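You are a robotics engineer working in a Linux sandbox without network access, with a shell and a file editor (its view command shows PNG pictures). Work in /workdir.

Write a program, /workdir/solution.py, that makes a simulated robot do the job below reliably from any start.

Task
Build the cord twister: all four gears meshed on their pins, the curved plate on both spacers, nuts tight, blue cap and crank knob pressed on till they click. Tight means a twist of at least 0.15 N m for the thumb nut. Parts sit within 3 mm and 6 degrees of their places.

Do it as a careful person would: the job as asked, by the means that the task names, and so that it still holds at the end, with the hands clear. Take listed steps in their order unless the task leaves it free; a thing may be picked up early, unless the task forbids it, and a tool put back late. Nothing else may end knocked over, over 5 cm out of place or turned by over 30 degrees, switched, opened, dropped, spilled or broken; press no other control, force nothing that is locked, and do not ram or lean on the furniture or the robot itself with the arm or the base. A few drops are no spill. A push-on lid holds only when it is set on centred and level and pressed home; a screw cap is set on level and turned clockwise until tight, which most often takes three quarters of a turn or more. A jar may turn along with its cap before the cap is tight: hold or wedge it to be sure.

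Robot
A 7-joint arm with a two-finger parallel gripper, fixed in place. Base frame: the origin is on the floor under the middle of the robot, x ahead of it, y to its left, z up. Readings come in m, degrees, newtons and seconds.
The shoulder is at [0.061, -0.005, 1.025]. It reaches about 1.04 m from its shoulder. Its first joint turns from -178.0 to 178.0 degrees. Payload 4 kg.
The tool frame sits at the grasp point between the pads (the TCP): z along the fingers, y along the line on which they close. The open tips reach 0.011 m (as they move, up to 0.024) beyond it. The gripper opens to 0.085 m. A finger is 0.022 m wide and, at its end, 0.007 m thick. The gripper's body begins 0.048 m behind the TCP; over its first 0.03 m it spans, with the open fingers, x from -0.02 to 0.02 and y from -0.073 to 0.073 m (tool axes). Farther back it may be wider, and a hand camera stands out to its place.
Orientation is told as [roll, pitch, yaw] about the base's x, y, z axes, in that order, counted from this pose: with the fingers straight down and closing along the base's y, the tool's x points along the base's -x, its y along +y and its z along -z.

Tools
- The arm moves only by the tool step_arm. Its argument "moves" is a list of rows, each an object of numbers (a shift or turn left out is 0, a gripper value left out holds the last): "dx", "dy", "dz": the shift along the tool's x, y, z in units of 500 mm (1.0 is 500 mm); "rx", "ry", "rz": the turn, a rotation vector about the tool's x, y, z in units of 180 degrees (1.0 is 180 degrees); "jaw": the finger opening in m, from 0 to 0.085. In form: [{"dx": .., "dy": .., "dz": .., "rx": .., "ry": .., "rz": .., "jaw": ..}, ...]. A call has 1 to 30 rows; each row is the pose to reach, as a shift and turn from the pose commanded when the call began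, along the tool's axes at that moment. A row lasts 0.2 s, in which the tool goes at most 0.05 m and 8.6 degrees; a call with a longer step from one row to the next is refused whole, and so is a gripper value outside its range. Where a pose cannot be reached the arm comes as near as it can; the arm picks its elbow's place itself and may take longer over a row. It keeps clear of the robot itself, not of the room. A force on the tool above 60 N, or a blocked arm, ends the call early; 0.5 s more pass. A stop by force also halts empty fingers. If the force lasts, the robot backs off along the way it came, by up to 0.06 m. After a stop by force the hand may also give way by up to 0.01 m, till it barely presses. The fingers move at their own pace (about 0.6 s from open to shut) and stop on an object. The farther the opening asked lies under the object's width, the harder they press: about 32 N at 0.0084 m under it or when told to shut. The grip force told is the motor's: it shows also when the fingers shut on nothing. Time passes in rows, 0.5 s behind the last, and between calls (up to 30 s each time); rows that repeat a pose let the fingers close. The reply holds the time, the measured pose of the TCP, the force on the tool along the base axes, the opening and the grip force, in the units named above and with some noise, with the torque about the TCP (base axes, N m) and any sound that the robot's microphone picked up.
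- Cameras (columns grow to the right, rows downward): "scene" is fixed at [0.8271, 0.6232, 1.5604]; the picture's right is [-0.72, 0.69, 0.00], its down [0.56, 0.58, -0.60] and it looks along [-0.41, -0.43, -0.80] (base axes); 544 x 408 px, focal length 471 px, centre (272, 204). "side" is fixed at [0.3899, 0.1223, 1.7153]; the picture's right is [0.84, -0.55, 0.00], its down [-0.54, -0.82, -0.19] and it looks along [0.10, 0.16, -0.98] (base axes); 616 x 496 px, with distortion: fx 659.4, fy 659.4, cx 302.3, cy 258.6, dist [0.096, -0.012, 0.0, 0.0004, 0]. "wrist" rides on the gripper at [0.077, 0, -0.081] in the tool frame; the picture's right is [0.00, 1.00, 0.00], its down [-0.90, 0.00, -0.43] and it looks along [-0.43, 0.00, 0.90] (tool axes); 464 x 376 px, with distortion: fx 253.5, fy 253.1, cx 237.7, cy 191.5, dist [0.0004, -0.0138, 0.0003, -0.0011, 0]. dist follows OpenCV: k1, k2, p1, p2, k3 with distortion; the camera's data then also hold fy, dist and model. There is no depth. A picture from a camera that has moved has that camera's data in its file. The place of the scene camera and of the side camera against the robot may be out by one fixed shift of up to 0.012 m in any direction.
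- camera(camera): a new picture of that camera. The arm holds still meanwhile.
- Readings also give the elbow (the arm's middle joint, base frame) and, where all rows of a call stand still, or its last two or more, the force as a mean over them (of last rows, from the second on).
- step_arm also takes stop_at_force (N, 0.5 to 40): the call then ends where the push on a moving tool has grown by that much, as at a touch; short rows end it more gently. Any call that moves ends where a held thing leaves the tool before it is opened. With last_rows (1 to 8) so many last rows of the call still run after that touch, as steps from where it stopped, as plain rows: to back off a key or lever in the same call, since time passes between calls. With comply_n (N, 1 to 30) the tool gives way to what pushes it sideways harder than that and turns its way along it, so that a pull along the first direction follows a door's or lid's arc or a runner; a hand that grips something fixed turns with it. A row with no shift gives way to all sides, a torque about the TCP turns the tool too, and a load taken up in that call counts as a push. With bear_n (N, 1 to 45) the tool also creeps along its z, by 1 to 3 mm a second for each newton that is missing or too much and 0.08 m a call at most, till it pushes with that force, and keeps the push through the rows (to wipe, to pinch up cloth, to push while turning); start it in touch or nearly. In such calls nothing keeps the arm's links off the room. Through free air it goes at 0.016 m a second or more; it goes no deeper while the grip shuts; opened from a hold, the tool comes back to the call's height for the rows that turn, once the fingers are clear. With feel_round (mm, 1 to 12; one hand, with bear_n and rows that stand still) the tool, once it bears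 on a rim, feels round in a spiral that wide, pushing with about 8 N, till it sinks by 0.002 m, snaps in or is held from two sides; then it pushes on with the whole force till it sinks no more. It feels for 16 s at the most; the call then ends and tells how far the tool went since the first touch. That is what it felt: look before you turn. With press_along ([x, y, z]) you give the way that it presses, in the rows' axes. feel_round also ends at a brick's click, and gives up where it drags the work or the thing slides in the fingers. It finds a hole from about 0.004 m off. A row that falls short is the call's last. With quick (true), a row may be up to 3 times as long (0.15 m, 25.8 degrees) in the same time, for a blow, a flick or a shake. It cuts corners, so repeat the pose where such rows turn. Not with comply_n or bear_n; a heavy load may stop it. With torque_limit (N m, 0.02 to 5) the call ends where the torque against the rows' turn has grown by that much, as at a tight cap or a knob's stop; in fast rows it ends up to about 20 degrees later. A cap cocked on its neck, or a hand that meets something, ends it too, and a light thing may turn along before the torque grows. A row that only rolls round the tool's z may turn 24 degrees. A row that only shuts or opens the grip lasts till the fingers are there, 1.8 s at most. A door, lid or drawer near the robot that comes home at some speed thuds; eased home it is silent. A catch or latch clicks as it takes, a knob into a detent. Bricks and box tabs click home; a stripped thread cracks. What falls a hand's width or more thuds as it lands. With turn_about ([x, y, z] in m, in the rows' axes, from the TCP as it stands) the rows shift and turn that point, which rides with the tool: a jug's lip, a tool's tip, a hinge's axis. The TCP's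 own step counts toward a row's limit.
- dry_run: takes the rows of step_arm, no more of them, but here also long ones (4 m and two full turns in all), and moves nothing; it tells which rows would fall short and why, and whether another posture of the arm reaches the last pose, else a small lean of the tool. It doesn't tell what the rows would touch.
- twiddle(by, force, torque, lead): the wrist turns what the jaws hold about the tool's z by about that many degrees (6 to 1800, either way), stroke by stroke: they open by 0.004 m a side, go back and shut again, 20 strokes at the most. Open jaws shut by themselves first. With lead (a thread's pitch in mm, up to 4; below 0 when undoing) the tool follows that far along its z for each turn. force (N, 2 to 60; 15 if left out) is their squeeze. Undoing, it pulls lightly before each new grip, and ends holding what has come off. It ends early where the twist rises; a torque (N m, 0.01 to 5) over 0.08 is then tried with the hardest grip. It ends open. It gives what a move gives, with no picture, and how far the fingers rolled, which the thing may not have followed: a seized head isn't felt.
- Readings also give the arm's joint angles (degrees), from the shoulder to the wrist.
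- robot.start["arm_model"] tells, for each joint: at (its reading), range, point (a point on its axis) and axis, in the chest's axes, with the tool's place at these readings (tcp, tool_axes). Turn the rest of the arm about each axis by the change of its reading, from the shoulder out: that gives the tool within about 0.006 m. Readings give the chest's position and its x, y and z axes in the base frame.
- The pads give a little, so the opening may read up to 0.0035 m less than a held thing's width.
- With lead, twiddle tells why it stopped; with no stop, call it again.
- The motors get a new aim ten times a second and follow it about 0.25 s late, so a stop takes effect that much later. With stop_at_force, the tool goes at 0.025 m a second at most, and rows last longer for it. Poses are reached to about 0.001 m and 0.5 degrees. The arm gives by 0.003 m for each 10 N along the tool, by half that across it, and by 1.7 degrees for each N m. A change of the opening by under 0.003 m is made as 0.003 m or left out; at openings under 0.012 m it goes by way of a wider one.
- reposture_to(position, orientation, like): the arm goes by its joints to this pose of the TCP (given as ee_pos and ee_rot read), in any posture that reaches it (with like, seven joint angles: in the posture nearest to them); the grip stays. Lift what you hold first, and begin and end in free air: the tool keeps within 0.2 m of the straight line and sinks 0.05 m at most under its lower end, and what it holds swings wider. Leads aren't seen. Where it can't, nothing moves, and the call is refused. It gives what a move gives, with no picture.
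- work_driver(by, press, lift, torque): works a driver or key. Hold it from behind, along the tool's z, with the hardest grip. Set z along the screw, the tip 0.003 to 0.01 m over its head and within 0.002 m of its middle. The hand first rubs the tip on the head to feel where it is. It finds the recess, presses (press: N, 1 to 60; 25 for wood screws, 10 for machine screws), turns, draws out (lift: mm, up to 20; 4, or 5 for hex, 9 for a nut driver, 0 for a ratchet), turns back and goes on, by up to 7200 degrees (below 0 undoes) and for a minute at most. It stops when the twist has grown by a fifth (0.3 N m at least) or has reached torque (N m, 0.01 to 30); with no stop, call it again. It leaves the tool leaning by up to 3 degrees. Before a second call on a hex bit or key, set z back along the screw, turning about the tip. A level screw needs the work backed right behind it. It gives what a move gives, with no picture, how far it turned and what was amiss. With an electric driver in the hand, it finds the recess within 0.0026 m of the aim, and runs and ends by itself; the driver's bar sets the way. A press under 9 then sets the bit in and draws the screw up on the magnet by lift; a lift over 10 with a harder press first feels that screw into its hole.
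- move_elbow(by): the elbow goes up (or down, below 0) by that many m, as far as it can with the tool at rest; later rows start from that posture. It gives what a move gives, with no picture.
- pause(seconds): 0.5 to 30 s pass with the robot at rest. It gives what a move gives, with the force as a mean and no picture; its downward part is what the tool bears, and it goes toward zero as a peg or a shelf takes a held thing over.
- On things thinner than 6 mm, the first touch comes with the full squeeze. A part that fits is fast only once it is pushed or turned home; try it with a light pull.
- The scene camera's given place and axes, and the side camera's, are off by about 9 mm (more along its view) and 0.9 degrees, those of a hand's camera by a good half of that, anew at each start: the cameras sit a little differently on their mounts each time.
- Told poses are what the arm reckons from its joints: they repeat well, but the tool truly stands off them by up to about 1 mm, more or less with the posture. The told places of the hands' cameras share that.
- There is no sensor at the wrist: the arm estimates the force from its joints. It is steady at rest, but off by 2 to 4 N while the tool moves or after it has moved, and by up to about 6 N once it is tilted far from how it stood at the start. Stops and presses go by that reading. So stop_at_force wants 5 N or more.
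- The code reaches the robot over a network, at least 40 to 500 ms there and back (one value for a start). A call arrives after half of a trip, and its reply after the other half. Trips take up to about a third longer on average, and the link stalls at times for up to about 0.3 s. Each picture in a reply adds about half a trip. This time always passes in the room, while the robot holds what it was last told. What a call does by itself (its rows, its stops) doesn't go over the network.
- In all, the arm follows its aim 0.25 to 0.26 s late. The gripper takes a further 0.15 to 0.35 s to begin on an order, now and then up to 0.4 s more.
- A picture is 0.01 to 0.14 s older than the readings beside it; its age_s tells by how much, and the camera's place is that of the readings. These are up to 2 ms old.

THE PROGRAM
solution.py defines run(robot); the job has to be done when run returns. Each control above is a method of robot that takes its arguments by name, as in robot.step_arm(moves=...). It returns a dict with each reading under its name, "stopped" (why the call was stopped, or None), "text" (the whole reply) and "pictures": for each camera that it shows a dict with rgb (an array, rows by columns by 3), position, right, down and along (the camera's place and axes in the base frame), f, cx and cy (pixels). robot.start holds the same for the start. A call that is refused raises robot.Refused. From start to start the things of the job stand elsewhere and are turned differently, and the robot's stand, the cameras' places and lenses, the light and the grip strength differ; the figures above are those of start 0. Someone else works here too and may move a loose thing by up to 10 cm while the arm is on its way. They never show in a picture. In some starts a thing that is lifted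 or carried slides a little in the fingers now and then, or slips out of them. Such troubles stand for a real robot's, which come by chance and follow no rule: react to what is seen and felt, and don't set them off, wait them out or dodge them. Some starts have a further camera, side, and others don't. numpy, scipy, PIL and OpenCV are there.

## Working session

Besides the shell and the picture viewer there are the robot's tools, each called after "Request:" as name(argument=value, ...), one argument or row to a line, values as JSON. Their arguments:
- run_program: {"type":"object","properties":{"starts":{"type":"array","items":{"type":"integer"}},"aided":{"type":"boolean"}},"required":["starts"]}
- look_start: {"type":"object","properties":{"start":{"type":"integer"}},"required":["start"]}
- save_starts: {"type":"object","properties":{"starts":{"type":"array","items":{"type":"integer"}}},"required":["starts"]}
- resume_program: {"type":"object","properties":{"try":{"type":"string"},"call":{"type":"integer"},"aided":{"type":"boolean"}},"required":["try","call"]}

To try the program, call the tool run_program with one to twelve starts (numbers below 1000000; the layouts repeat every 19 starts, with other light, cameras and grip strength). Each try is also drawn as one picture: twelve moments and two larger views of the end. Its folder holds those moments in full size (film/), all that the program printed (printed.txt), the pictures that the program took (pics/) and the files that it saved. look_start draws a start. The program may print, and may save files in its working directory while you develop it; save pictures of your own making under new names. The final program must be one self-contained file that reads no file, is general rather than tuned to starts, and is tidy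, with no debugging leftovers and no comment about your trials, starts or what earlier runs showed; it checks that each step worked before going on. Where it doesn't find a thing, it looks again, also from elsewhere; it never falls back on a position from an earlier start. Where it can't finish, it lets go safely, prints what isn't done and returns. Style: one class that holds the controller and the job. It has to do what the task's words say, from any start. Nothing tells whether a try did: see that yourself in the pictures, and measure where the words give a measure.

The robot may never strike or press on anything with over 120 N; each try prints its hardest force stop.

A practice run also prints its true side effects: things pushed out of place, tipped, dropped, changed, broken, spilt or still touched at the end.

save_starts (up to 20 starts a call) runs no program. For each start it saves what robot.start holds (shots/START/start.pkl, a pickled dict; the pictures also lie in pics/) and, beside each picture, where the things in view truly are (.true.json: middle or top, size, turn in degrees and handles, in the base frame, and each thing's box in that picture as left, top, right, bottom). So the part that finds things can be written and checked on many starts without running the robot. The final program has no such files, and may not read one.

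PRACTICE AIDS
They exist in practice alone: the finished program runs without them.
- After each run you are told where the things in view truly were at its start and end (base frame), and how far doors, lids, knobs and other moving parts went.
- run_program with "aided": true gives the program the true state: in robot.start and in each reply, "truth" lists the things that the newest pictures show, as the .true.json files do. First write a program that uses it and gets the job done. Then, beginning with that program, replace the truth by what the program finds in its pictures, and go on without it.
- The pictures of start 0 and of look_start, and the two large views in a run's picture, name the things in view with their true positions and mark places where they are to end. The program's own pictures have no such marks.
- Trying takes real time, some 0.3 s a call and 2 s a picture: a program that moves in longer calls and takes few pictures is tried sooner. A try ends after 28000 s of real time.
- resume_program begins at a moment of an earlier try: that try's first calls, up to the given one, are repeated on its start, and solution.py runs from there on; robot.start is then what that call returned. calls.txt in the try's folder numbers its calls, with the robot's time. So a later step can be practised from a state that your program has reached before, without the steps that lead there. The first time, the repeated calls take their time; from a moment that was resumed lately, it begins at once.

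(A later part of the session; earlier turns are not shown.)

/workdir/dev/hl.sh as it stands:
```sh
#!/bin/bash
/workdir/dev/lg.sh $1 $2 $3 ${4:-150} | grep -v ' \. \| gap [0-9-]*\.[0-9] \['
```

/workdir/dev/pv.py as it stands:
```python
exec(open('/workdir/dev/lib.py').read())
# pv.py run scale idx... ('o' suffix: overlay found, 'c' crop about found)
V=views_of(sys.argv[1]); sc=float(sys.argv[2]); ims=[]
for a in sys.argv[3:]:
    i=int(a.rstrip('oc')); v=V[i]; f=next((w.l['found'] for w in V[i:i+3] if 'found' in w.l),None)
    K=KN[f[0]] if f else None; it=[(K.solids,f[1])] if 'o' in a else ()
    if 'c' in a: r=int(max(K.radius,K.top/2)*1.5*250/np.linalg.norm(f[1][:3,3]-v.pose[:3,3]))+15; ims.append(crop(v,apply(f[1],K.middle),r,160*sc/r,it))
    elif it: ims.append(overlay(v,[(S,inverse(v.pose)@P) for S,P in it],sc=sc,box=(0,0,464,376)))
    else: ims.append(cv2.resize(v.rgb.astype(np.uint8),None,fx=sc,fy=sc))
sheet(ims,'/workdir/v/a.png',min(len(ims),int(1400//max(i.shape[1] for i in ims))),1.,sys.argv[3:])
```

Request:
run_program(
  starts=[190,191,192,194,196,197,198,199,205,206,207,208],
  aided=true,
)

```text
start 190: the program ran to its end; ended at 1313 s after 647 calls; force stops 0; side effects: none; picture: runs/016_start190/film.png
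truly, at the start (base frame, m): twister base middle [0.525, 0.383, 0.788], turned -45.0 degrees; big red gear middle [0.442, 0.601, 0.773], turned -62.0 degrees; white hook gear middle [0.614, 0.304, 0.782], turned 165.0 degrees; white hook gear middle [0.738, 0.176, 0.773], turned -89.0 degrees; white hook gear middle [0.472, 0.259, 0.778], turned -40.0 degrees; black spacer middle [0.66, 0.4, 0.757], turned -173.0 degrees; black spacer middle [0.416, 0.482, 0.766], turned 80.0 degrees; curved keeper plate middle [0.682, 0.258, 0.77], turned -135.0 degrees; thumb nut middle [0.351, 0.382, 0.758], turned -17.0 degrees; thumb nut middle [0.56, 0.204, 0.766], turned -58.0 degrees; blue hub cap middle [0.295, 0.455, 0.766], turned -131.0 degrees; crank knob middle [0.528, 0.539, 0.758], turned 61.0 degrees; grey felt board middle [0.52, 0.379, 0.76], turned -45.0 degrees; winder crank middle [0.676, 0.492, 0.837], turned to 0.0 degrees (shut 0.0, open 360.0); counter key middle [0.578, 0.553, 0.807], slid to -0.0 (shut 0.0, open 0.005)
truly, at the end (base frame, m): twister base middle [0.524, 0.385, 0.788], turned -45.0 degrees; big red gear middle [0.515, 0.376, 0.796], turned -126.0 degrees; white hook gear middle [0.552, 0.413, 0.805], turned 109.0 degrees; white hook gear middle [0.568, 0.376, 0.805], turned -8.0 degrees; white hook gear middle [0.515, 0.429, 0.805], turned -169.0 degrees; black spacer middle [0.551, 0.337, 0.788], turned 100.0 degrees; black spacer middle [0.475, 0.413, 0.788], turned 160.0 degrees; curved keeper plate middle [0.533, 0.395, 0.798], turned -45.0 degrees; thumb nut middle [0.475, 0.413, 0.808], turned -92.0 degrees; thumb nut middle [0.551, 0.336, 0.808], turned -20.0 degrees; blue hub cap middle [0.515, 0.377, 0.818], turned -176.0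 degrees; crank knob middle [0.501, 0.356, 0.813], turned -107.0 degrees; grey felt board middle [0.519, 0.38, 0.76], turned -45.0 degrees; winder crank middle [0.676, 0.492, 0.837], turned to 0.0 degrees (shut 0.0, open 360.0); counter key middle [0.578, 0.553, 0.807], slid to -0.0 (shut 0.0, open 0.005); number wheel middle [0.56, 0.566, 0.777], turned to -0.0 degrees (shut 0.0, open 360.0)
truly, parts that move: winder crank turns from 0 (shut) to 360 (open) degrees: 0 at the start, 0 to 0 on the way, 0 at the end; counter key slides from 0 (shut) to 5 (open) mm: -0 at the start, -0 to -0 on the way, -0 at the end; number wheel turns from 0 (shut) to 360 (open) degrees: -0 at the start, -0 to -0 on the way, -0 at the end; yellow weft row slides from 0 (shut) to 90 (open) mm: 60 at the start, 60 to 60 on the way, 60 at the end; winder spindle turns from 0 (shut) to 360 (open) degrees: 0 at the start, 0 to 0 on the way, 0 at the end; kitchen scale tare button slides from 0 (shut) to 2 (open) mm: -0 at the start, -0 to -0 on the way, -0 at the end
black spacer: the black spacer didn't go down
crank knob: the crank knob slipped out of the fingers
crank knob: the crank knob slipped out of the fingers
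The cord twister is built.

start 191: the program ran to its end; ended at 1244 s after 539 calls; force stops 0; side effects: none; picture: runs/016_start191/film.png
truly, at the start (base frame, m): twister base middle [0.525, 0.383, 0.788], turned -45.0 degrees; big red gear middle [0.409, 0.491, 0.773], turned 16.0 degrees; white hook gear middle [0.461, 0.29, 0.782], turned -55.0 degrees; white hook gear middle [0.572, 0.202, 0.782], turned -33.0 degrees; white hook gear middle [0.748, 0.169, 0.773], turned -139.0 degrees; black spacer middle [0.246, 0.506, 0.757], turned 12.0 degrees; black spacer middle [0.377, 0.651, 0.757], turned -154.0 degrees; curved keeper plate middle [0.682, 0.258, 0.77], turned -135.0 degrees; thumb nut middle [0.642, 0.129, 0.762], turned 46.0 degrees; thumb nut middle [0.595, 0.462, 0.761], turned -30.0 degrees; blue hub cap middle [0.351, 0.437, 0.766], turned 71.0 degrees; crank knob middle [0.433, 0.35, 0.767], turned 63.0 degrees; grey felt board middle [0.52, 0.379, 0.76], turned -45.0 degrees
truly, at the end (base frame, m): twister base middle [0.524, 0.384, 0.788], turned -45.0 degrees; big red gear middle [0.516, 0.376, 0.796], turned -155.0 degrees; white hook gear middle [0.516, 0.428, 0.805], turned 119.0 degrees; white hook gear middle [0.552, 0.412, 0.805], turned -70.0 degrees; white hook gear middle [0.568, 0.376, 0.805], turned 30.0 degrees; black spacer middle [0.475, 0.412, 0.788], turned -24.0 degrees; black spacer middle [0.552, 0.336, 0.788], turned 162.0 degrees; curved keeper plate middle [0.534, 0.393, 0.798], turned -45.0 degrees; thumb nut middle [0.552, 0.335, 0.808], turned -157.0 degrees; thumb nut middle [0.476, 0.411, 0.808], turned 179.0 degrees; blue hub cap middle [0.516, 0.375, 0.818], turned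 36.0 degrees; crank knob middle [0.493, 0.365, 0.813], turned 142.0 degrees; grey felt board middle [0.52, 0.379, 0.76], turned -45.0 degrees; winder crank middle [0.676, 0.492, 0.837], turned to 0.0 degrees (shut 0.0, open 360.0); counter key middle [0.578, 0.553, 0.807], slid to -0.0 (shut 0.0, open 0.005); number wheel middle [0.56, 0.566, 0.777], turned to -0.0 degrees (shut 0.0, open 360.0)
truly, parts that move: counter key slides from 0 (shut) to 5 (open) mm: -0 at the start, -0 to -0 on the way, -0 at the end; number wheel turns from 0 (shut) to 360 (open) degrees: -0 at the start, -0 to -0 on the way, -0 at the end; winder crank turns from 0 (shut) to 360 (open) degrees: 0 at the start, 0 to 0 on the way, 0 at the end; yellow weft row slides from 0 (shut) to 90 (open) mm: 60 at the start, 60 to 60 on the way, 60 at the end; winder spindle turns from 0 (shut) to 360 (open) degrees: 0 at the start, 0 to 0 on the way, 0 at the end; kitchen scale tare button slides from 0 (shut) to 2 (open) mm: -0 at the start, -0 to -0 on the way, -0 at the end
The cord twister is built.

start 192: the program ran to its end; ended at 1143 s after 555 calls; force stops 0; side effects: none; picture: runs/016_start192/film.png
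truly, at the start (base frame, m): twister base middle [0.525, 0.383, 0.788], turned -45.0 degrees; big red gear middle [0.272, 0.564, 0.764], turned 40.0 degrees; white hook gear middle [0.675, 0.363, 0.782], turned 138.0 degrees; white hook gear middle [0.331, 0.419, 0.782], turned -133.0 degrees; white hook gear middle [0.61, 0.459, 0.778], turned 162.0 degrees; black spacer middle [0.382, 0.659, 0.757], turned 25.0 degrees; black spacer middle [0.34, 0.628, 0.757], turned -172.0 degrees; curved keeper plate middle [0.682, 0.258, 0.77], turned -135.0 degrees; thumb nut middle [0.755, 0.19, 0.757], turned 75.0 degrees; thumb nut middle [0.655, 0.149, 0.761], turned -8.0 degrees; blue hub cap middle [0.421, 0.538, 0.766], turned 159.0 degrees; crank knob middle [0.546, 0.494, 0.765], turned 47.0 degrees
truly, at the end (base frame, m): twister base middle [0.526, 0.383, 0.788], turned -45.0 degrees; big red gear middle [0.517, 0.374, 0.796], turned -125.0 degrees; white hook gear middle [0.569, 0.374, 0.805], turned -153.0 degrees; white hook gear middle [0.554, 0.411, 0.805], turned -179.0 degrees; white hook gear middle [0.517, 0.426, 0.805], turned -170.0 degrees; black spacer middle [0.477, 0.41, 0.788], turned 51.0 degrees; black spacer middle [0.554, 0.334, 0.788], turned -134.0 degrees; curved keeper plate middle [0.535, 0.393, 0.798], turned -45.0 degrees; thumb nut middle [0.553, 0.334, 0.808], turned 42.0 degrees; thumb nut middle [0.477, 0.41, 0.808], turned -72.0 degrees; blue hub cap middle [0.517, 0.374, 0.818], turned 114.0 degrees; crank knob middle [0.503, 0.354, 0.813], turned -97.0 degrees; grey felt board middle [0.52, 0.378, 0.76], turned -45.0 degrees; winder crank middle [0.676, 0.492, 0.837], turned to 0.0 degrees (shut 0.0, open 360.0); counter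 key middle [0.578, 0.553, 0.807], slid to -0.0 (shut 0.0, open 0.005); number wheel middle [0.56, 0.566, 0.777], turned to -0.0 degrees (shut 0.0, open 360.0)
truly, parts that move: counter key slides from 0 (shut) to 5 (open) mm: -0 at the start, -0 to -0 on the way, -0 at the end; number wheel turns from 0 (shut) to 360 (open) degrees: -0 at the start, -0 to -0 on the way, -0 at the end; winder crank turns from 0 (shut) to 360 (open) degrees: 0 at the start, 0 to 0 on the way, 0 at the end; winder spindle turns from 0 (shut) to 360 (open) degrees: 0 at the start, 0 to 0 on the way, 0 at the end; kitchen scale tare button slides from 0 (shut) to 2 (open) mm: -0 at the start, -0 to -0 on the way, -0 at the end; yellow weft row slides from 0 (shut) to 90 (open) mm: 60 at the start, 60 to 60 on the way, 60 at the end
big red gear: the big red gear slipped out of the fingers
black spacer: the black spacer is no longer there
The cord twister is built.

start 194: the program ran to its end; ended at 1149 s after 530 calls; force stops 0; side effects: none; picture: runs/016_start194/film.png
truly, at the start (base frame, m): twister base middle [0.525, 0.383, 0.788], turned -45.0 degrees; big red gear middle [0.292, 0.588, 0.764], turned -43.0 degrees; white hook gear middle [0.698, 0.123, 0.773], turned -21.0 degrees; white hook gear middle [0.551, 0.174, 0.777], turned 163.0 degrees; white hook gear middle [0.667, 0.374, 0.782], turned -129.0 degrees; black spacer middle [0.432, 0.353, 0.766], turned 96.0 degrees; black spacer middle [0.447, 0.598, 0.766], turned 51.0 degrees; curved keeper plate middle [0.682, 0.258, 0.77], turned -135.0 degrees; thumb nut middle [0.559, 0.253, 0.766], turned -52.0 degrees; thumb nut middle [0.625, 0.163, 0.766], turned -45.0 degrees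; blue hub cap middle [0.36, 0.483, 0.766], turned 172.0 degrees; crank knob middle [0.37, 0.654, 0.759], turned 29.0 degrees
truly, at the end (base frame, m): twister base middle [0.525, 0.383, 0.788], turned -45.0 degrees; big red gear middle [0.516, 0.374, 0.796], turned -126.0 degrees; white hook gear middle [0.553, 0.411, 0.805], turned 112.0 degrees; white hook gear middle [0.516, 0.426, 0.805], turned -166.0 degrees; white hook gear middle [0.569, 0.374, 0.805], turned -41.0 degrees; black spacer middle [0.476, 0.41, 0.788], turned -149.0 degrees; black spacer middle [0.552, 0.334, 0.788], turned 136.0 degrees; curved keeper plate middle [0.534, 0.392, 0.798], turned -45.0 degrees; thumb nut middle [0.476, 0.41, 0.808], turned -2.0 degrees; thumb nut middle [0.552, 0.334, 0.808], turned -72.0 degrees; blue hub cap middle [0.516, 0.374, 0.818], turned -2.0 degrees; crank knob middle [0.502, 0.354, 0.813], turned -61.0 degrees; grey felt board middle [0.52, 0.379, 0.76], turned -45.0 degrees; winder crank middle [0.676, 0.492, 0.837], turned to 0.0 degrees (shut 0.0, open 360.0); counter key middle [0.578, 0.553, 0.807], slid to -0.0 (shut 0.0, open 0.005); number wheel middle [0.56, 0.566, 0.777], turned to -0.0 degrees (shut 0.0, open 360.0)
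truly, parts that move: counter key slides from 0 (shut) to 5 (open) mm: -0 at the start, -0 to -0 on the way, -0 at the end; number wheel turns from 0 (shut) to 360 (open) degrees: -0 at the start, -0 to -0 on the way, -0 at the end; winder crank turns from 0 (shut) to 360 (open) degrees: 0 at the start, 0 to 0 on the way, 0 at the end; yellow weft row slides from 0 (shut) to 90 (open) mm: 60 at the start, 60 to 60 on the way, 60 at the end; winder spindle turns from 0 (shut) to 360 (open) degrees: 0 at the start, 0 to 0 on the way, 0 at the end; kitchen scale tare button slides from 0 (shut) to 2 (open) mm: -0 at the start, -0 to -0 on the way, -0 at the end
big red gear: the big red gear isn't where it was
The cord twister is built.

start 196: the program ran to its end; ended at 1176 s after 556 calls; force stops 0; side effects: none; picture: runs/016_start196/film.png
truly, at the start (base frame, m): twister base middle [0.56, 0.348, 0.788], turned -45.0 degrees; big red gear middle [0.477, 0.47, 0.773], turned 135.0 degrees; white hook gear middle [0.834, 0.193, 0.773], turned 51.0 degrees; white hook gear middle [0.766, 0.141, 0.773], turned 175.0 degrees; white hook gear middle [0.54, 0.231, 0.782], turned 61.0 degrees; black spacer middle [0.416, 0.424, 0.766], turned 64.0 degrees; black spacer middle [0.343, 0.427, 0.766], turned -1.0 degrees; curved keeper plate middle [0.718, 0.223, 0.77], turned -135.0 degrees; thumb nut middle [0.401, 0.366, 0.766], turned 123.0 degrees; thumb nut middle [0.696, 0.073, 0.757], turned -160.0 degrees; blue hub cap middle [0.6, 0.466, 0.759], turned -42.0 degrees; crank knob middle [0.355, 0.563, 0.758], turned -152.0 degrees; grey felt board middle [0.555, 0.343, 0.76], turned -45.0 degrees
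truly, at the end (base frame, m): twister base middle [0.561, 0.348, 0.788], turned -45.0 degrees; big red gear middle [0.552, 0.339, 0.796], turned -146.0 degrees; white hook gear middle [0.588, 0.376, 0.805], turned 90.0 degrees; white hook gear middle [0.604, 0.339, 0.805], turned -29.0 degrees; white hook gear middle [0.552, 0.391, 0.805], turned 134.0 degrees; black spacer middle [0.589, 0.3, 0.788], turned -34.0 degrees; black spacer middle [0.512, 0.375, 0.788], turned -97.0 degrees; curved keeper plate middle [0.57, 0.358, 0.798], turned -45.0 degrees; thumb nut middle [0.512, 0.375, 0.808], turned 52.0 degrees; thumb nut middle [0.589, 0.299, 0.808], turned 106.0 degrees; blue hub cap middle [0.552, 0.339, 0.818], turned -61.0 degrees; crank knob middle [0.532, 0.326, 0.813], turned -83.0 degrees; grey felt board middle [0.555, 0.343, 0.76], turned -45.0 degrees; winder crank middle [0.711, 0.457, 0.837], turned to 0.0 degrees (shut 0.0, open 360.0); counter key middle [0.614, 0.518, 0.807], slid to -0.0 (shut 0.0, open 0.005); number wheel middle [0.595, 0.531, 0.777], turned to -0.0 degrees (shut 0.0, open 360.0)
truly, parts that move: counter key slides from 0 (shut) to 5 (open) mm: -0 at the start, -0 to -0 on the way, -0 at the end; number wheel turns from 0 (shut) to 360 (open) degrees: -0 at the start, -0 to -0 on the way, -0 at the end; winder crank turns from 0 (shut) to 360 (open) degrees: 0 at the start, 0 to 0 on the way, 0 at the end; winder spindle turns from 0 (shut) to 360 (open) degrees: 0 at the start, 0 to 0 on the way, 0 at the end; kitchen scale tare button slides from 0 (shut) to 2 (open) mm: -0 at the start, -0 to -0 on the way, -0 at the end; yellow weft row slides from 0 (shut) to 90 (open) mm: 60 at the start, 60 to 60 on the way, 60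 at the end
blue hub cap: the blue hub cap is no longer there
The cord twister is built.

start 197: the program ran to its end; ended at 981 s after 461 calls; force stops 0; side effects: none; picture: runs/016_start197/film.png
truly, at the start (base frame, m): twister base middle [0.505, 0.321, 0.787], turned -134.0 degrees; big red gear middle [0.408, 0.458, 0.773], turned 63.0 degrees; white hook gear middle [0.689, 0.301, 0.782], turned -45.0 degrees; white hook gear middle [0.589, 0.203, 0.782], turned -4.0 degrees; white hook gear middle [0.748, 0.112, 0.773], turned 88.0 degrees; black spacer middle [0.616, 0.444, 0.757], turned -24.0 degrees; black spacer middle [0.387, 0.364, 0.766], turned 65.0 degrees; curved keeper plate middle [0.718, 0.223, 0.77], turned -135.0 degrees; thumb nut middle [0.689, 0.07, 0.757], turned 89.0 degrees; thumb nut middle [0.64, 0.388, 0.766], turned 58.0 degrees; blue hub cap middle [0.407, 0.606, 0.757], turned 98.0 degrees; crank knob middle [0.28, 0.463, 0.759], turned 178.0 degrees
truly, at the end (base frame, m): twister base middle [0.505, 0.323, 0.787], turned -135.0 degrees; big red gear middle [0.497, 0.331, 0.795], turned 135.0 degrees; white hook gear middle [0.533, 0.294, 0.804], turned -99.0 degrees; white hook gear middle [0.548, 0.331, 0.805], turned -54.0 degrees; white hook gear middle [0.496, 0.279, 0.803], turned 37.0 degrees; black spacer middle [0.457, 0.295, 0.786], turned -174.0 degrees; black spacer middle [0.532, 0.371, 0.788], turned 112.0 degrees; curved keeper plate middle [0.515, 0.313, 0.797], turned -135.0 degrees; thumb nut middle [0.532, 0.371, 0.808], turned 48.0 degrees; thumb nut middle [0.456, 0.295, 0.806], turned -90.0 degrees; blue hub cap middle [0.496, 0.331, 0.817], turned 133.0 degrees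; crank knob middle [0.479, 0.348, 0.812], turned 139.0 degrees; grey felt board middle [0.555, 0.344, 0.76], turned -45.0 degrees; winder crank middle [0.711, 0.457, 0.837], turned to 0.0 degrees (shut 0.0, open 360.0); counter key middle [0.614, 0.518, 0.807], slid to -0.0 (shut 0.0, open 0.005); number wheel middle [0.595, 0.531, 0.777], turned to -0.0 degrees (shut 0.0, open 360.0)
truly, parts that move: counter key slides from 0 (shut) to 5 (open) mm: -0 at the start, -0 to -0 on the way, -0 at the end; winder crank turns from 0 (shut) to 360 (open) degrees: 0 at the start, 0 to 0 on the way, 0 at the end; number wheel turns from 0 (shut) to 360 (open) degrees: -0 at the start, -0 to -0 on the way, -0 at the end; yellow weft row slides from 0 (shut) to 90 (open) mm: 60 at the start, 60 to 60 on the way, 60 at the end; winder spindle turns from 0 (shut) to 360 (open) degrees: 0 at the start, 0 to 0 on the way, 0 at the end; kitchen scale tare button slides from 0 (shut) to 2 (open) mm: -0 at the start, -0 to -0 on the way, -0 at the end
The cord twister is built.

start 198: the program ran to its end; ended at 1171 s after 536 calls; force stops 0; side effects: none; picture: runs/016_start198/film.png
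truly, at the start (base frame, m): twister base middle [0.489, 0.419, 0.788], turned -45.0 degrees; big red gear middle [0.247, 0.607, 0.764], turned 92.0 degrees; white hook gear middle [0.368, 0.505, 0.782], turned 149.0 degrees; white hook gear middle [0.763, 0.257, 0.773], turned 61.0 degrees; white hook gear middle [0.547, 0.236, 0.782], turned 35.0 degrees; black spacer middle [0.389, 0.395, 0.766], turned 159.0 degrees; black spacer middle [0.601, 0.466, 0.757], turned 20.0 degrees; curved keeper plate middle [0.647, 0.293, 0.77], turned -135.0 degrees; thumb nut middle [0.611, 0.175, 0.761], turned -94.0 degrees; thumb nut middle [0.334, 0.419, 0.766], turned 18.0 degrees; blue hub cap middle [0.443, 0.331, 0.766], turned -59.0 degrees; crank knob middle [0.458, 0.607, 0.758], turned 61.0 degrees; grey felt board middle [0.484, 0.414, 0.76], turned -45.0 degrees; winder crank middle [0.641, 0.527, 0.837], turned to 0.0 degrees (shut 0.0, open 360.0)
truly, at the end (base frame, m): twister base middle [0.489, 0.419, 0.788], turned -45.0 degrees; big red gear middle [0.481, 0.41, 0.796], turned -102.0 degrees; white hook gear middle [0.517, 0.447, 0.805], turned 134.0 degrees; white hook gear middle [0.533, 0.411, 0.805], turned 160.0 degrees; white hook gear middle [0.48, 0.462, 0.805], turned 71.0 degrees; black spacer middle [0.44, 0.446, 0.788], turned -75.0 degrees; black spacer middle [0.517, 0.37, 0.788], turned -56.0 degrees; curved keeper plate middle [0.499, 0.428, 0.798], turned -45.0 degrees; thumb nut middle [0.441, 0.446, 0.808], turned 63.0 degrees; thumb nut middle [0.517, 0.37, 0.808], turned -7.0 degrees; blue hub cap middle [0.481, 0.41, 0.818], turned 56.0 degrees; crank knob middle [0.476, 0.387, 0.813], turned 38.0 degrees; grey felt board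 middle [0.485, 0.414, 0.76], turned -45.0 degrees; winder crank middle [0.641, 0.527, 0.837], turned to 0.0 degrees (shut 0.0, open 360.0); counter key middle [0.543, 0.588, 0.807], slid to -0.0 (shut 0.0, open 0.005); number wheel middle [0.525, 0.601, 0.777], turned to -0.0 degrees (shut 0.0, open 360.0)
truly, parts that move: winder crank turns from 0 (shut) to 360 (open) degrees: 0 at the start, 0 to 0 on the way, 0 at the end; counter key slides from 0 (shut) to 5 (open) mm: -0 at the start, -0 to -0 on the way, -0 at the end; number wheel turns from 0 (shut) to 360 (open) degrees: -0 at the start, -0 to -0 on the way, -0 at the end; yellow weft row slides from 0 (shut) to 90 (open) mm: 60 at the start, 60 to 60 on the way, 60 at the end; winder spindle turns from 0 (shut) to 360 (open) degrees: 0 at the start, 0 to 0 on the way, 0 at the end; kitchen scale tare button slides from 0 (shut) to 2 (open) mm: -0 at the start, -0 to -0 on the way, -0 at the end
The cord twister is built.

start 199: the program ran to its end; ended at 597 s after 456 calls; force stops 0; side effects: none; picture: runs/016_start199/film.png
truly, at the start (base frame, m): twister base middle [0.489, 0.348, 0.788], turned -45.0 degrees; big red gear middle [0.308, 0.605, 0.764], turned -146.0 degrees; white hook gear middle [0.678, 0.109, 0.773], turned -65.0 degrees; white hook gear middle [0.543, 0.455, 0.778], turned 54.0 degrees; white hook gear middle [0.532, 0.157, 0.782], turned 157.0 degrees; black spacer middle [0.425, 0.571, 0.757], turned -68.0 degrees; black spacer middle [0.252, 0.444, 0.766], turned -175.0 degrees; curved keeper plate middle [0.647, 0.223, 0.77], turned -135.0 degrees; thumb nut middle [0.43, 0.275, 0.766], turned 174.0 degrees; thumb nut middle [0.623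, 0.056, 0.757], turned 134.0 degrees; blue hub cap middle [0.26, 0.398, 0.757], turned 132.0 degrees; crank knob middle [0.385, 0.272, 0.758], turned -122.0 degrees; grey felt board middle [0.484, 0.343, 0.76], turned -45.0 degrees; winder crank middle [0.64, 0.457, 0.837], turned to 0.0 degrees (shut 0.0, open 360.0); counter key middle [0.543, 0.518, 0.807], slid to -0.0 (shut 0.0, open 0.005); number wheel middle [0.524, 0.531, 0.777], turned to -0.0 degrees (shut 0.0, open 360.0)
truly, at the end (base frame, m): twister base middle [0.489, 0.348, 0.788], turned -45.0 degrees; big red gear middle [0.481, 0.34, 0.796], turned -135.0 degrees; white hook gear middle [0.518, 0.377, 0.805], turned -118.0 degrees; white hook gear middle [0.533, 0.34, 0.805], turned 125.0 degrees; white hook gear middle [0.481, 0.391, 0.805], turned -143.0 degrees; black spacer middle [0.441, 0.376, 0.788], turned 49.0 degrees; black spacer middle [0.517, 0.3, 0.788], turned -101.0 degrees; curved keeper plate middle [0.647, 0.223, 0.77], turned -135.0 degrees; thumb nut middle [0.43, 0.275, 0.766], turned 174.0 degrees; thumb nut middle [0.623, 0.056, 0.757], turned 134.0 degrees; blue hub cap middle [0.26, 0.398, 0.757], turned 132.0 degrees; crank knob middle [0.385, 0.272, 0.758], turned -122.0 degrees; kitchen scale tare button middle [0.268, 0.798, 0.769], slid to -0.0 (shut 0.0, open 0.002); index card middle [0.385, 0.697, 0.75], turned -45.0 degrees; cone of yarn middle [0.527, 0.675, 0.809], turned -45.0 degrees; kitchen scale middle [0.29, 0.898, 0.759], turned -45.0 degrees
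truly, parts that move: winder crank turns from 0 (shut) to 360 (open) degrees: 0 at the start, 0 to 0 on the way, 0 at the end; counter key slides from 0 (shut) to 5 (open) mm: -0 at the start, -0 to -0 on the way, -0 at the end; number wheel turns from 0 (shut) to 360 (open) degrees: -0 at the start, -0 to -0 on the way, -0 at the end; yellow weft row slides from 0 (shut) to 90 (open) mm: 60 at the start, 60 to 60 on the way, 60 at the end; winder spindle turns from 0 (shut) to 360 (open) degrees: 0 at the start, 0 to 0 on the way, 0 at the end; kitchen scale tare button slides from 0 (shut) to 2 (open) mm: -0 at the start, -0 to -0 on the way, -0 at the end
white hook gear: no white hook gear was found that can be taken
curved plate: no curved plate was found that can be taken
curved plate: no curved plate was found that can be taken
curved plate: no curved plate was found that can be taken
curved plate: no curved plate was found that can be taken
curved plate: no curved plate was found that can be taken
curved plate: no curved plate was found that can be taken
curved plate: no curved plate was found that can be taken
Not done, as the curved plate couldn't be fitted. Still to be fitted: curved plate, thumb nut, thumb nut, blue hub cap, crank knob.

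start 205: the program ran to its end; ended at 1143 s after 674 calls; force stops 0; side effects: tw nut2 on the floor; picture: runs/016_start205/film.png
truly, at the start (base frame, m): twister base middle [0.569, 0.429, 0.788], turned -162.0 degrees; big red gear middle [0.477, 0.541, 0.773], turned 135.0 degrees; white hook gear middle [0.689, 0.372, 0.782], turned -45.0 degrees; white hook gear middle [0.717, 0.162, 0.773], turned 125.0 degrees; white hook gear middle [0.79, 0.241, 0.773], turned -141.0 degrees; black spacer middle [0.287, 0.511, 0.758], turned 43.0 degrees; black spacer middle [0.427, 0.487, 0.766], turned 120.0 degrees; curved keeper plate middle [0.718, 0.294, 0.77], turned -135.0 degrees; thumb nut middle [0.828, 0.279, 0.757], turned 178.0 degrees; thumb nut middle [0.611, 0.194, 0.759], turned 6.0 degrees; blue hub cap middle [0.442, 0.619, 0.766], turned -80.0 degrees; crank knob middle [0.254, 0.54, 0.758], turned -125.0 degrees; grey felt board middle [0.555, 0.414, 0.76], turned -45.0 degrees
truly, at the end (base frame, m): twister base middle [0.568, 0.429, 0.788], turned -162.0 degrees; big red gear middle [0.565, 0.441, 0.796], turned 107.0 degrees; white hook gear middle [0.541, 0.395, 0.805], turned 82.0 degrees; white hook gear middle [0.611, 0.418, 0.805], turned 64.0 degrees; white hook gear middle [0.581, 0.392, 0.805], turned -15.0 degrees; black spacer middle [0.615, 0.46, 0.788], turned 7.0 degrees; black spacer middle [0.512, 0.427, 0.788], turned 28.0 degrees; curved keeper plate middle [0.573, 0.417, 0.798], turned -162.0 degrees; thumb nut middle [0.512, 0.427, 0.808], turned -89.0 degrees; thumb nut middle [0.205, 0.349, 0.007], turned 152.0 degrees; blue hub cap middle [0.442, 0.619, 0.766], turned -80.0 degrees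; crank knob middle [0.253, 0.54, 0.758], turned -124.0 degrees; grey felt board middle [0.555, 0.414, 0.76], turned -45.0 degrees; counter key middle [0.614, 0.589, 0.807], slid to -0.0 (shut 0.0, open 0.005); number wheel middle [0.595, 0.601, 0.777], turned to -0.0 degrees (shut 0.0, open 360.0); row counter middle [0.601, 0.601, 0.775], turned -45.0 degrees
truly, parts that move: counter key slides from 0 (shut) to 5 (open) mm: -0 at the start, -0 to -0 on the way, -0 at the end; number wheel turns from 0 (shut) to 360 (open) degrees: -0 at the start, -0 to -0 on the way, -0 at the end; winder crank turns from 0 (shut) to 360 (open) degrees: 0 at the start, 0 to 0 on the way, 0 at the end; winder spindle turns from 0 (shut) to 360 (open) degrees: 0 at the start, 0 to 0 on the way, 0 at the end; kitchen scale tare button slides from 0 (shut) to 2 (open) mm: -0 at the start, -0 to -0 on the way, -0 at the end; yellow weft row slides from 0 (shut) to 90 (open) mm: 60 at the start, 60 to 60 on the way, 60 at the end
white hook gear: the white hook gear isn't where it was
thumb nut: the thumb nut doesn't sit on its place
thumb nut: no thumb nut was found that can be taken
thumb nut: no thumb nut was found that can be taken
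thumb nut: no thumb nut was found that can be taken
thumb nut: no thumb nut was found that can be taken
thumb nut: no thumb nut was found that can be taken
thumb nut: the thumb nut is no longer there
thumb nut: no thumb nut was found that can be taken
Not done, as the thumb nut couldn't be fitted. Still to be fitted: thumb nut, blue hub cap, crank knob.

start 206: the program ran to its end; ended at 1177 s after 497 calls; force stops 0; side effects: none; picture: runs/016_start206/film.png
truly, at the start (base frame, m): twister base middle [0.489, 0.419, 0.788], turned -45.0 degrees; big red gear middle [0.193, 0.555, 0.764], turned -100.0 degrees; white hook gear middle [0.62, 0.121, 0.773], turned -79.0 degrees; white hook gear middle [0.313, 0.465, 0.782], turned 18.0 degrees; white hook gear middle [0.44, 0.285, 0.777], turned 132.0 degrees; black spacer middle [0.425, 0.571, 0.766], turned 113.0 degrees; black spacer middle [0.575, 0.458, 0.766], turned 3.0 degrees; curved keeper plate middle [0.647, 0.294, 0.77], turned -135.0 degrees; thumb nut middle [0.735, 0.246, 0.757], turned 75.0 degrees; thumb nut middle [0.59, 0.198, 0.766], turned -45.0 degrees; blue hub cap middle [0.535, 0.497, 0.766], turned -124.0 degrees; crank knob middle [0.482, 0.576, 0.762], turned 9.0 degrees
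truly, at the end (base frame, m): twister base middle [0.49, 0.419, 0.788], turned -45.0 degrees; big red gear middle [0.482, 0.411, 0.796], turned -130.0 degrees; white hook gear middle [0.519, 0.447, 0.805], turned -56.0 degrees; white hook gear middle [0.482, 0.463, 0.805], turned 62.0 degrees; white hook gear middle [0.534, 0.41, 0.805], turned 114.0 degrees; black spacer middle [0.517, 0.371, 0.788], turned 27.0 degrees; black spacer middle [0.441, 0.447, 0.788], turned 106.0 degrees; curved keeper plate middle [0.499, 0.429, 0.798], turned -45.0 degrees; thumb nut middle [0.441, 0.447, 0.808], turned 98.0 degrees; thumb nut middle [0.518, 0.37, 0.808], turned -64.0 degrees; blue hub cap middle [0.482, 0.411, 0.818], turned -149.0 degrees; crank knob middle [0.466, 0.392, 0.813], turned -132.0 degrees; grey felt board middle [0.485, 0.414, 0.76], turned -45.0 degrees; winder crank middle [0.64, 0.528, 0.837], turned to 0.0 degrees (shut 0.0, open 360.0); counter key middle [0.543, 0.589, 0.807], slid to -0.0 (shut 0.0, open 0.005); number wheel middle [0.524, 0.601, 0.777], turned to -0.0 degrees (shut 0.0, open 360.0)
truly, parts that move: counter key slides from 0 (shut) to 5 (open) mm: -0 at the start, -0 to -0 on the way, -0 at the end; number wheel turns from 0 (shut) to 360 (open) degrees: 0 at the start, 0 to 0 on the way, -0 at the end; winder crank turns from 0 (shut) to 360 (open) degrees: 0 at the start, 0 to 0 on the way, 0 at the end; yellow weft row slides from 0 (shut) to 90 (open) mm: 60 at the start, 60 to 60 on the way, 60 at the end; winder spindle turns from 0 (shut) to 360 (open) degrees: 0 at the start, 0 to 0 on the way, 0 at the end; kitchen scale tare button slides from 0 (shut) to 2 (open) mm: -0 at the start, -0 to -0 on the way, -0 at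 the end
The cord twister is built.

start 207: the program ran to its end; ended at 1102 s after 455 calls; force stops 0; side effects: winder crank was changed; picture: runs/016_start207/film.png
truly, at the start (base frame, m): twister base middle [0.582, 0.166, 0.788], turned -177.0 degrees; big red gear middle [0.615, 0.285, 0.773], turned 90.0 degrees; white hook gear middle [0.659, 0.052, 0.782], turned 138.0 degrees; white hook gear middle [0.571, 0.056, 0.782], turned -30.0 degrees; white hook gear middle [0.461, 0.026, 0.777], turned 54.0 degrees; black spacer middle [0.495, 0.338, 0.766], turned -170.0 degrees; black spacer middle [0.555, 0.429, 0.757], turned -109.0 degrees; curved keeper plate middle [0.613, -0.06, 0.77], turned -180.0 degrees; thumb nut middle [0.491, 0.264, 0.766], turned -122.0 degrees; thumb nut middle [0.696, -0.157, 0.757], turned -44.0 degrees; blue hub cap middle [0.684, 0.38, 0.766], turned 17.0 degrees; crank knob middle [0.582, 0.388, 0.767], turned 98.0 degrees; grey felt board middle [0.581, 0.14, 0.76], turned -90.0 degrees
truly, at the end (base frame, m): twister base middle [0.583, 0.166, 0.788], turned -177.0 degrees; big red gear middle [0.582, 0.178, 0.796], turned 90.0 degrees; white hook gear middle [0.547, 0.14, 0.805], turned 103.0 degrees; white hook gear middle [0.584, 0.126, 0.805], turned -104.0 degrees; white hook gear middle [0.621, 0.143, 0.805], turned -23.0 degrees; black spacer middle [0.529, 0.178, 0.788], turned -160.0 degrees; black spacer middle [0.636, 0.184, 0.788], turned -88.0 degrees; curved keeper plate middle [0.584, 0.153, 0.798], turned -177.0 degrees; thumb nut middle [0.528, 0.178, 0.808], turned 45.0 degrees; thumb nut middle [0.636, 0.184, 0.808], turned 134.0 degrees; blue hub cap middle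 [0.582, 0.178, 0.818], turned 147.0 degrees; crank knob middle [0.582, 0.202, 0.813], turned 149.0 degrees; grey felt board middle [0.582, 0.14, 0.76], turned -90.0 degrees; counter key middle [0.75, 0.232, 0.807], slid to -0.0 (shut 0.0, open 0.005); number wheel middle [0.746, 0.254, 0.777], turned to -0.0 degrees (shut 0.0, open 360.0); row counter middle [0.75, 0.25, 0.775], turned -90.0 degrees
truly, parts that move: winder crank turns from 0 (shut) to 360 (open) degrees: 0 at the start, -40.3 to 0 on the way, -40.3 at the end; counter key slides from 0 (shut) to 5 (open) mm: -0 at the start, -0 to -0 on the way, -0 at the end; number wheel turns from 0 (shut) to 360 (open) degrees: -0 at the start, -0 to -0 on the way, -0 at the end; yellow weft row slides from 0 (shut) to 90 (open) mm: 60 at the start, 60 to 60 on the way, 60 at the end; winder spindle turns from 0 (shut) to 360 (open) degrees: 0 at the start, 0 to 0 on the way, 0 at the end
The cord twister is built.

start 208: the program ran to its end; ended at 1237 s after 591 calls; force stops 0; side effects: none; picture: runs/016_start208/film.png
truly, at the start (base frame, m): twister base middle [0.528, 0.313, 0.788], turned -44.0 degrees; big red gear middle [0.451, 0.485, 0.773], turned -41.0 degrees; white hook gear middle [0.657, 0.346, 0.778], turned 142.0 degrees; white hook gear middle [0.46, 0.233, 0.782], turned 67.0 degrees; white hook gear middle [0.52, 0.146, 0.778], turned 154.0 degrees; black spacer middle [0.351, 0.373, 0.766], turned -43.0 degrees; black spacer middle [0.267, 0.452, 0.757], turned -15.0 degrees; curved keeper plate middle [0.688, 0.19, 0.77], turned -134.0 degrees; thumb nut middle [0.617, 0.381, 0.762], turned -45.0 degrees; thumb nut middle [0.424, 0.283, 0.766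], turned -75.0 degrees; blue hub cap middle [0.298, 0.548, 0.757], turned -33.0 degrees; crank knob middle [0.43, 0.659, 0.759], turned -99.0 degrees; grey felt board middle [0.523, 0.308, 0.76], turned -44.0 degrees; winder crank middle [0.676, 0.422, 0.837], turned to 0.0 degrees (shut 0.0, open 360.0); counter key middle [0.578, 0.482, 0.807], slid to -0.0 (shut 0.0, open 0.005)
truly, at the end (base frame, m): twister base middle [0.528, 0.312, 0.788], turned -44.0 degrees; big red gear middle [0.52, 0.303, 0.796], turned -128.0 degrees; white hook gear middle [0.556, 0.341, 0.805], turned 89.0 degrees; white hook gear middle [0.519, 0.355, 0.805], turned 98.0 degrees; white hook gear middle [0.572, 0.304, 0.805], turned -65.0 degrees; black spacer middle [0.556, 0.263, 0.788], turned 52.0 degrees; black spacer middle [0.479, 0.338, 0.788], turned 51.0 degrees; curved keeper plate middle [0.538, 0.321, 0.798], turned -44.0 degrees; thumb nut middle [0.479, 0.339, 0.808], turned 1.0 degrees; thumb nut middle [0.557, 0.263, 0.808], turned -72.0 degrees; blue hub cap middle [0.52, 0.303, 0.818], turned -47.0 degrees; crank knob middle [0.505, 0.284, 0.813], turned -105.0 degrees; grey felt board middle [0.524, 0.307, 0.76], turned -44.0 degrees; counter key middle [0.578, 0.482, 0.807], slid to -0.0 (shut 0.0, open 0.005); number wheel middle [0.56, 0.495, 0.777], turned to -0.0 degrees (shut 0.0, open 360.0); row counter middle [0.565, 0.495, 0.775], turned -45.0 degrees
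truly, parts that move: winder crank turns from 0 (shut) to 360 (open) degrees: 0 at the start, 0 to 0 on the way, 0 at the end; counter key slides from 0 (shut) to 5 (open) mm: -0 at the start, -0 to -0 on the way, -0 at the end; number wheel turns from 0 (shut) to 360 (open) degrees: -0 at the start, -0 to -0 on the way, -0 at the end; yellow weft row slides from 0 (shut) to 90 (open) mm: 60 at the start, 60 to 60 on the way, 60 at the end; winder spindle turns from 0 (shut) to 360 (open) degrees: 0 at the start, 0 to 0 on the way, 0 at the end; kitchen scale tare button slides from 0 (shut) to 2 (open) mm: -0 at the start, -0 to -0 on the way, -0 at the end
white hook gear: the white hook gear is no longer there
white hook gear: no white hook gear was found that can be taken
The cord twister is built.
```

```bash
cd /workdir && cat dev/lg.sh; dev/hl.sh 016_start205 290 700 190 | grep -v REFIT | head -50
```

```text
#!/bin/bash
# lg.sh run from to
awk -v a=$2 -v b=$3 '{c=substr($1,2)+0; if(c>=a&&c<=b) print}' /workdir/runs/$1/log.txt | sed 's/  */ /g; s/<fit<do_step.*z\(-\?[0-9]\)/ z\1/; s/<fit<do_[a-z<]*//; s/<fit[a-z<_]*//; s/, /,/g; s/stopped in row \([0-9]*\): the force on the tool changed.*/STOP\1/' | cut -c1-${4:-150}
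c302 t465 SEEN p87 black spacer 0.68 [ 0.7 0.2 -0.1] err [-0.5 -0.2 0.4] tilt 1/0
c302 t465 ==== STEP curved plate 0 real 818
c309 t473 LOCATE p89 curved plate 0.72 merit 1.41 err [-0.5 -0.2 0.4] tilt 0/0 yaw 0.1
c309 t473 PLAN 1.59 10/23 > 9/-18 gap 11.00 fit t0 w30
c316 t484 PICK p91 0.91 moved [ 0. -0.1 -0.1] err [-0.4 -0.3 0.3] tilt 0/0 yaw 0.2 w 32.4 miss [-0. 0.1 0.5] [ 0. 0.4 -0.2]
c320 t489 HOLD p92 0.77 slid 0.69 [-1.5 0.7 -0.3] [ 0.3 -0.4 -0.6] err [-0.2 -0.7 0.2] tilt 1/1 yaw 0.4
c334 t511 SEEN p95 curved plate 0.59 [ 0.3 -0.1 0.5] err [ 0.5 -0.2 0.2] tilt 3/3 yaw 0.6
c334 t511 ==== STEP thumb nut 0 real 891
c343 t523 LOCATE p97 thumb nut 0.69 merit 1.32 err [-0.8 0.4 1.6] tilt 15/13
c343 t523 PLAN 1.65 14/4 > 0/-108 gap 11.00 fit t0 w27
c351 t536 PICK p99 0.50 moved [-0.3 0.1 -0. ] err [-1.2 0.5 1.5] tilt 15/13 w 25.1 miss [ 0.7 -0.6 -0. ] [-0.1 0. 0.2]
c355 t541 HOLD p100 0.30 slid 0.54 SLID [-1.9 -0.3 4.8] [0.5 6.5 0. ] err [-0.5 2.6 -3.4] tilt 7/6
c369 t561 SEEN p103 thumb nut 0.09 [ 2.2 1.8 -0.3] err [-315.2 146.2 51.1] tilt 9/0
c369 t561 #### RECOVER 1
c399 t589 STOCK cap:63/82@441,619 nut:56/69@828,279 knob:48/62@228,556 nut:21/42@416,594
c406 t606 LOCATE p118 thumb nut 0.66 merit 1.26 err [ 0.7 -0.4 -2.3] tilt 0/0
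c406 t606 PLAN 1.62 19/-3 > 19/93 gap 11.00 fit t0 w27
c414 t619 PICK p120 0.59 moved [-0.8 0.7 0. ] err [-0.1 0.3 -2.3] tilt 0/0 w 25.1 miss [ 0.3 -0.6 0.1] [-0.1 -0.2 -0.1]
c418 t625 HOLD p121 0.38 slid 0.29 [-0.6 -0.1 -0.3] [ 0.3 -0.4 0.2] err [ 0.8 -0.7 -2.9] tilt 0/0
c434 t651 SEEN p124 thumb nut 0.85 [0.5 0.1 5.2] err [ 0.3 -0. -0.5] tilt 3/0
c453 t866 SEEN p128 thumb nut 0.82 [ 0.5 0.1 -0.8] err [ 0.9 -0.3 -0.2] tilt 3/0
c453 t866 ==== STEP thumb nut 1 real 1595
c462 t883 LOCATE p130 thumb nut 0.38 merit 0.64 err [-95. 166.8 -43.9] tilt 0/0
c462 t883 #### RECOVER 1
c489 t910 STOCK cap:66/77@441,619 knob:47/62@227,555 nut:21/40@416,594
c495 t924 LOCATE p146 thumb nut 0.42 merit 0.62 err [-94.7 166.8 -44.8] tilt 0/0
c495 t924 #### RECOVER 2
c522 t948 STOCK cap:68/86@441,619 knob:54/57@227,554 nut:24/40@416,594
c528 t962 LOCATE p162 thumb nut 0.39 merit 0.65 err [-94.8 166.7 -45.6] tilt 0/0
c528 t962 #### RECOVER 3
c555 t987 STOCK cap:52/74@441,619 knob:44/67@228,555 nut:28/36@327,493 nut:26/29@709,518
c561 t1001 LOCATE p178 thumb nut 0.18 merit 0.65 err [-199.5 64. -44.2] tilt 94/0
c569 t1010 LOCATE p181 thumb nut 0.03 merit 0.56 err [189.6 82.9 -46.2] tilt 90/0
c569 t1010 #### RECOVER 4
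c596 t1036 STOCK cap:55/73@442,619 knob:30/56@228,556 nut:39/28@321,503
c602 t1050 LOCATE p197 thumb nut 0.17 merit 0.67 err [-191.9 61.1 -46.1] tilt 90/0
c602 t1050 #### RECOVER 5
c629 t1078 STOCK cap:69/84@441,619 knob:51/51@226,554 nut:25/39@416,594
c635 t1093 LOCATE p213 thumb nut 0.41 merit 0.66 err [-95.1 166.8 -44.3] tilt 0/0
c635 t1093 PLAN 1.28 10/-41 > 9/56 gap 11.00 fit t0 w27
c639 t1101 PICK p215 0.32 moved [-0.2 0.8 -0. ] err [-95.3 167.6 -44.4] tilt 0/0 w 37.5 miss [0. 0. 0.] [0. 0. 0.]
c639 t1101 #### RECOVER 6
c666 t1124 STOCK cap:59/77@441,619 knob:52/69@228,555 knob:36/29@403,385 nut:28/30@326,499
c672 t1139 LOCATE p230 thumb nut 0.20 merit 0.59 err [-173.4 44. -47. ] tilt 88/0
c673 t1143 END real 2010
```

```bash
cd /workdir && export OMP_NUM_THREADS=1; dev/lg.sh 016_start205 343 366 170; python3 dev/pv.py 016_start205 0.75 97oc 99c 99oc 100c 100oc 121c 121oc 102 ; grep -n "heard" runs/016_start205/log.txt | cut -c1-200
```

```text
c343 t523 LOCATE p97 thumb nut 0.69 merit 1.32 err [-0.8 0.4 1.6] tilt 15/13
c343 t523 PLAN 1.65 14/4 > 0/-108 gap 11.00 fit t0 w27
c344 t526 . travel<reach_for<pick z63.7 F [1.4,-1.8,-1.6] w85.3 q [13,34,0,100,-1,32,7] 
c345 t528 . travel<reach_for<pick z67.7 F [1.5,-2.9,1.8] w37.5 q [4,44,-9,81,-9,50,16] 
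c346 t529 . travel<reach_for<pick z49.8 F [0.7,-2.4,1.4] w37.5 q [4,46,-10,81,-9,48,17] 
c348 t531 . reach_for<pick<pick z13.8 F [1.9,-1.7,0.6] w37.5 q [6,49,-9,83,-9,43,16] 
c349 t532 . reach_for<pick<pick z-0.6 F [2.5,-2.2,1.1] w37.5 q [6,50,-9,83,-9,41,16] 
c350 t533 . set_jaw<pick<pick z-0.3 F [2.5,-2.3,1.6] w25.1 q [6,50,-9,83,-9,41,16] 
c351 t536 . pick<pick z14.3 F [2.2,-1.8,-0.5] w25.1 q [6,49,-9,83,-9,43,16] 
c351 t536 PICK p99 0.50 moved [-0.3 0.1 -0. ] err [-1.2 0.5 1.5] tilt 15/13 w 25.1 miss [ 0.7 -0.6 -0. ] [-0.1 0. 0.2]
c352 t537 . travel<start_on z98.0 F [1.3,-1.9,-1.7] w25.1 q [6,42,-9,78,-9,54,13] 
c353 t540 . travel<start_on z98.3 F [1.5,-3.1,-0.5] w25.1 q [52,51,20,58,-16,72,-99] 
c354 t541 . travel<start_on z67.8 F [0.4,-0.6,-0.2] w25.1 q [51,53,20,61,-17,68,-98] 
c355 t541 HOLD p100 0.30 slid 0.54 SLID [-1.9 -0.3 4.8] [0.5 6.5 0. ] err [-0.5 2.6 -3.4] tilt 7/6
c355 t541 REFIT True [65. 60.] [ 0.1 -1.4 0.1] yaw -0.1 phase 0.1
c356 t542 . start_on z64.8 F [-0.2,-0.8,0.1] w25.1 q [47,51,16,64,-21,65,-93] 
c357 t544 . start_on z59.8 F [0.4,-0.7,1.0] w25.1 q [47,52,16,64,-21,65,-93] 
c357 t544 gap 6.8 [-0.1 0.8]
c357 t544 gap 6.8 [-0.1 0.8]
c357 t544 gap 6.8 [-0.1 0.8]
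c358 t545 . rest_nut z59.7 F [0.4,-1.2,3.0] w25.1 q [47,52,16,64,-21,65,-93] 
c358 t545 gap 6.7 [-0.1 0.9]
c359 t546 . set_jaw<release z58.3 F [0.4,-0.9,0.8] w33.2 q [47,52,16,64,-21,65,-93] 
c360 t548 . fit<do_step<do_step<build z89.0 F [1.3,-1.8,-0.3] w33.2 q [47,50,16,62,-20,68,-94] heard: thud,thud
c361 t549 . travel<close_views<seen_at z163.2 F [1.7,-3.5,0.5] w33.2 q [47,46,17,55,-19,78,-96] 
c362 t555 . reposture<travel<close_views<seen_at<see z162.1 F [2.5,-1.5,-1.4] w33.2 q [33,21,-22,118,74,13,-78] 
c363 t556 . travel<close_views<seen_at z162.1 F [1.9,-1.2,-1.5] w85.3 q [32,21,-22,117,74,13,-77] 
c364 t558 . travel<close_views<seen_at z69.0 F [1.6,-1.5,-0.9] w85.3 q [28,36,-30,123,126,25,-125] 
c366 t559 . close_views<seen_at<seen_at z67.9 F [1.4,-0.4,-0.9] w85.3 q [20,36,-31,123,132,22,-126] 
357:c360 t548    . fit<do_step<do_step<build z89.0 F [1.3, -1.8, -0.3] w33.2 q [47, 50, 16, 62, -20, 68, -94] heard: thud, thud
```

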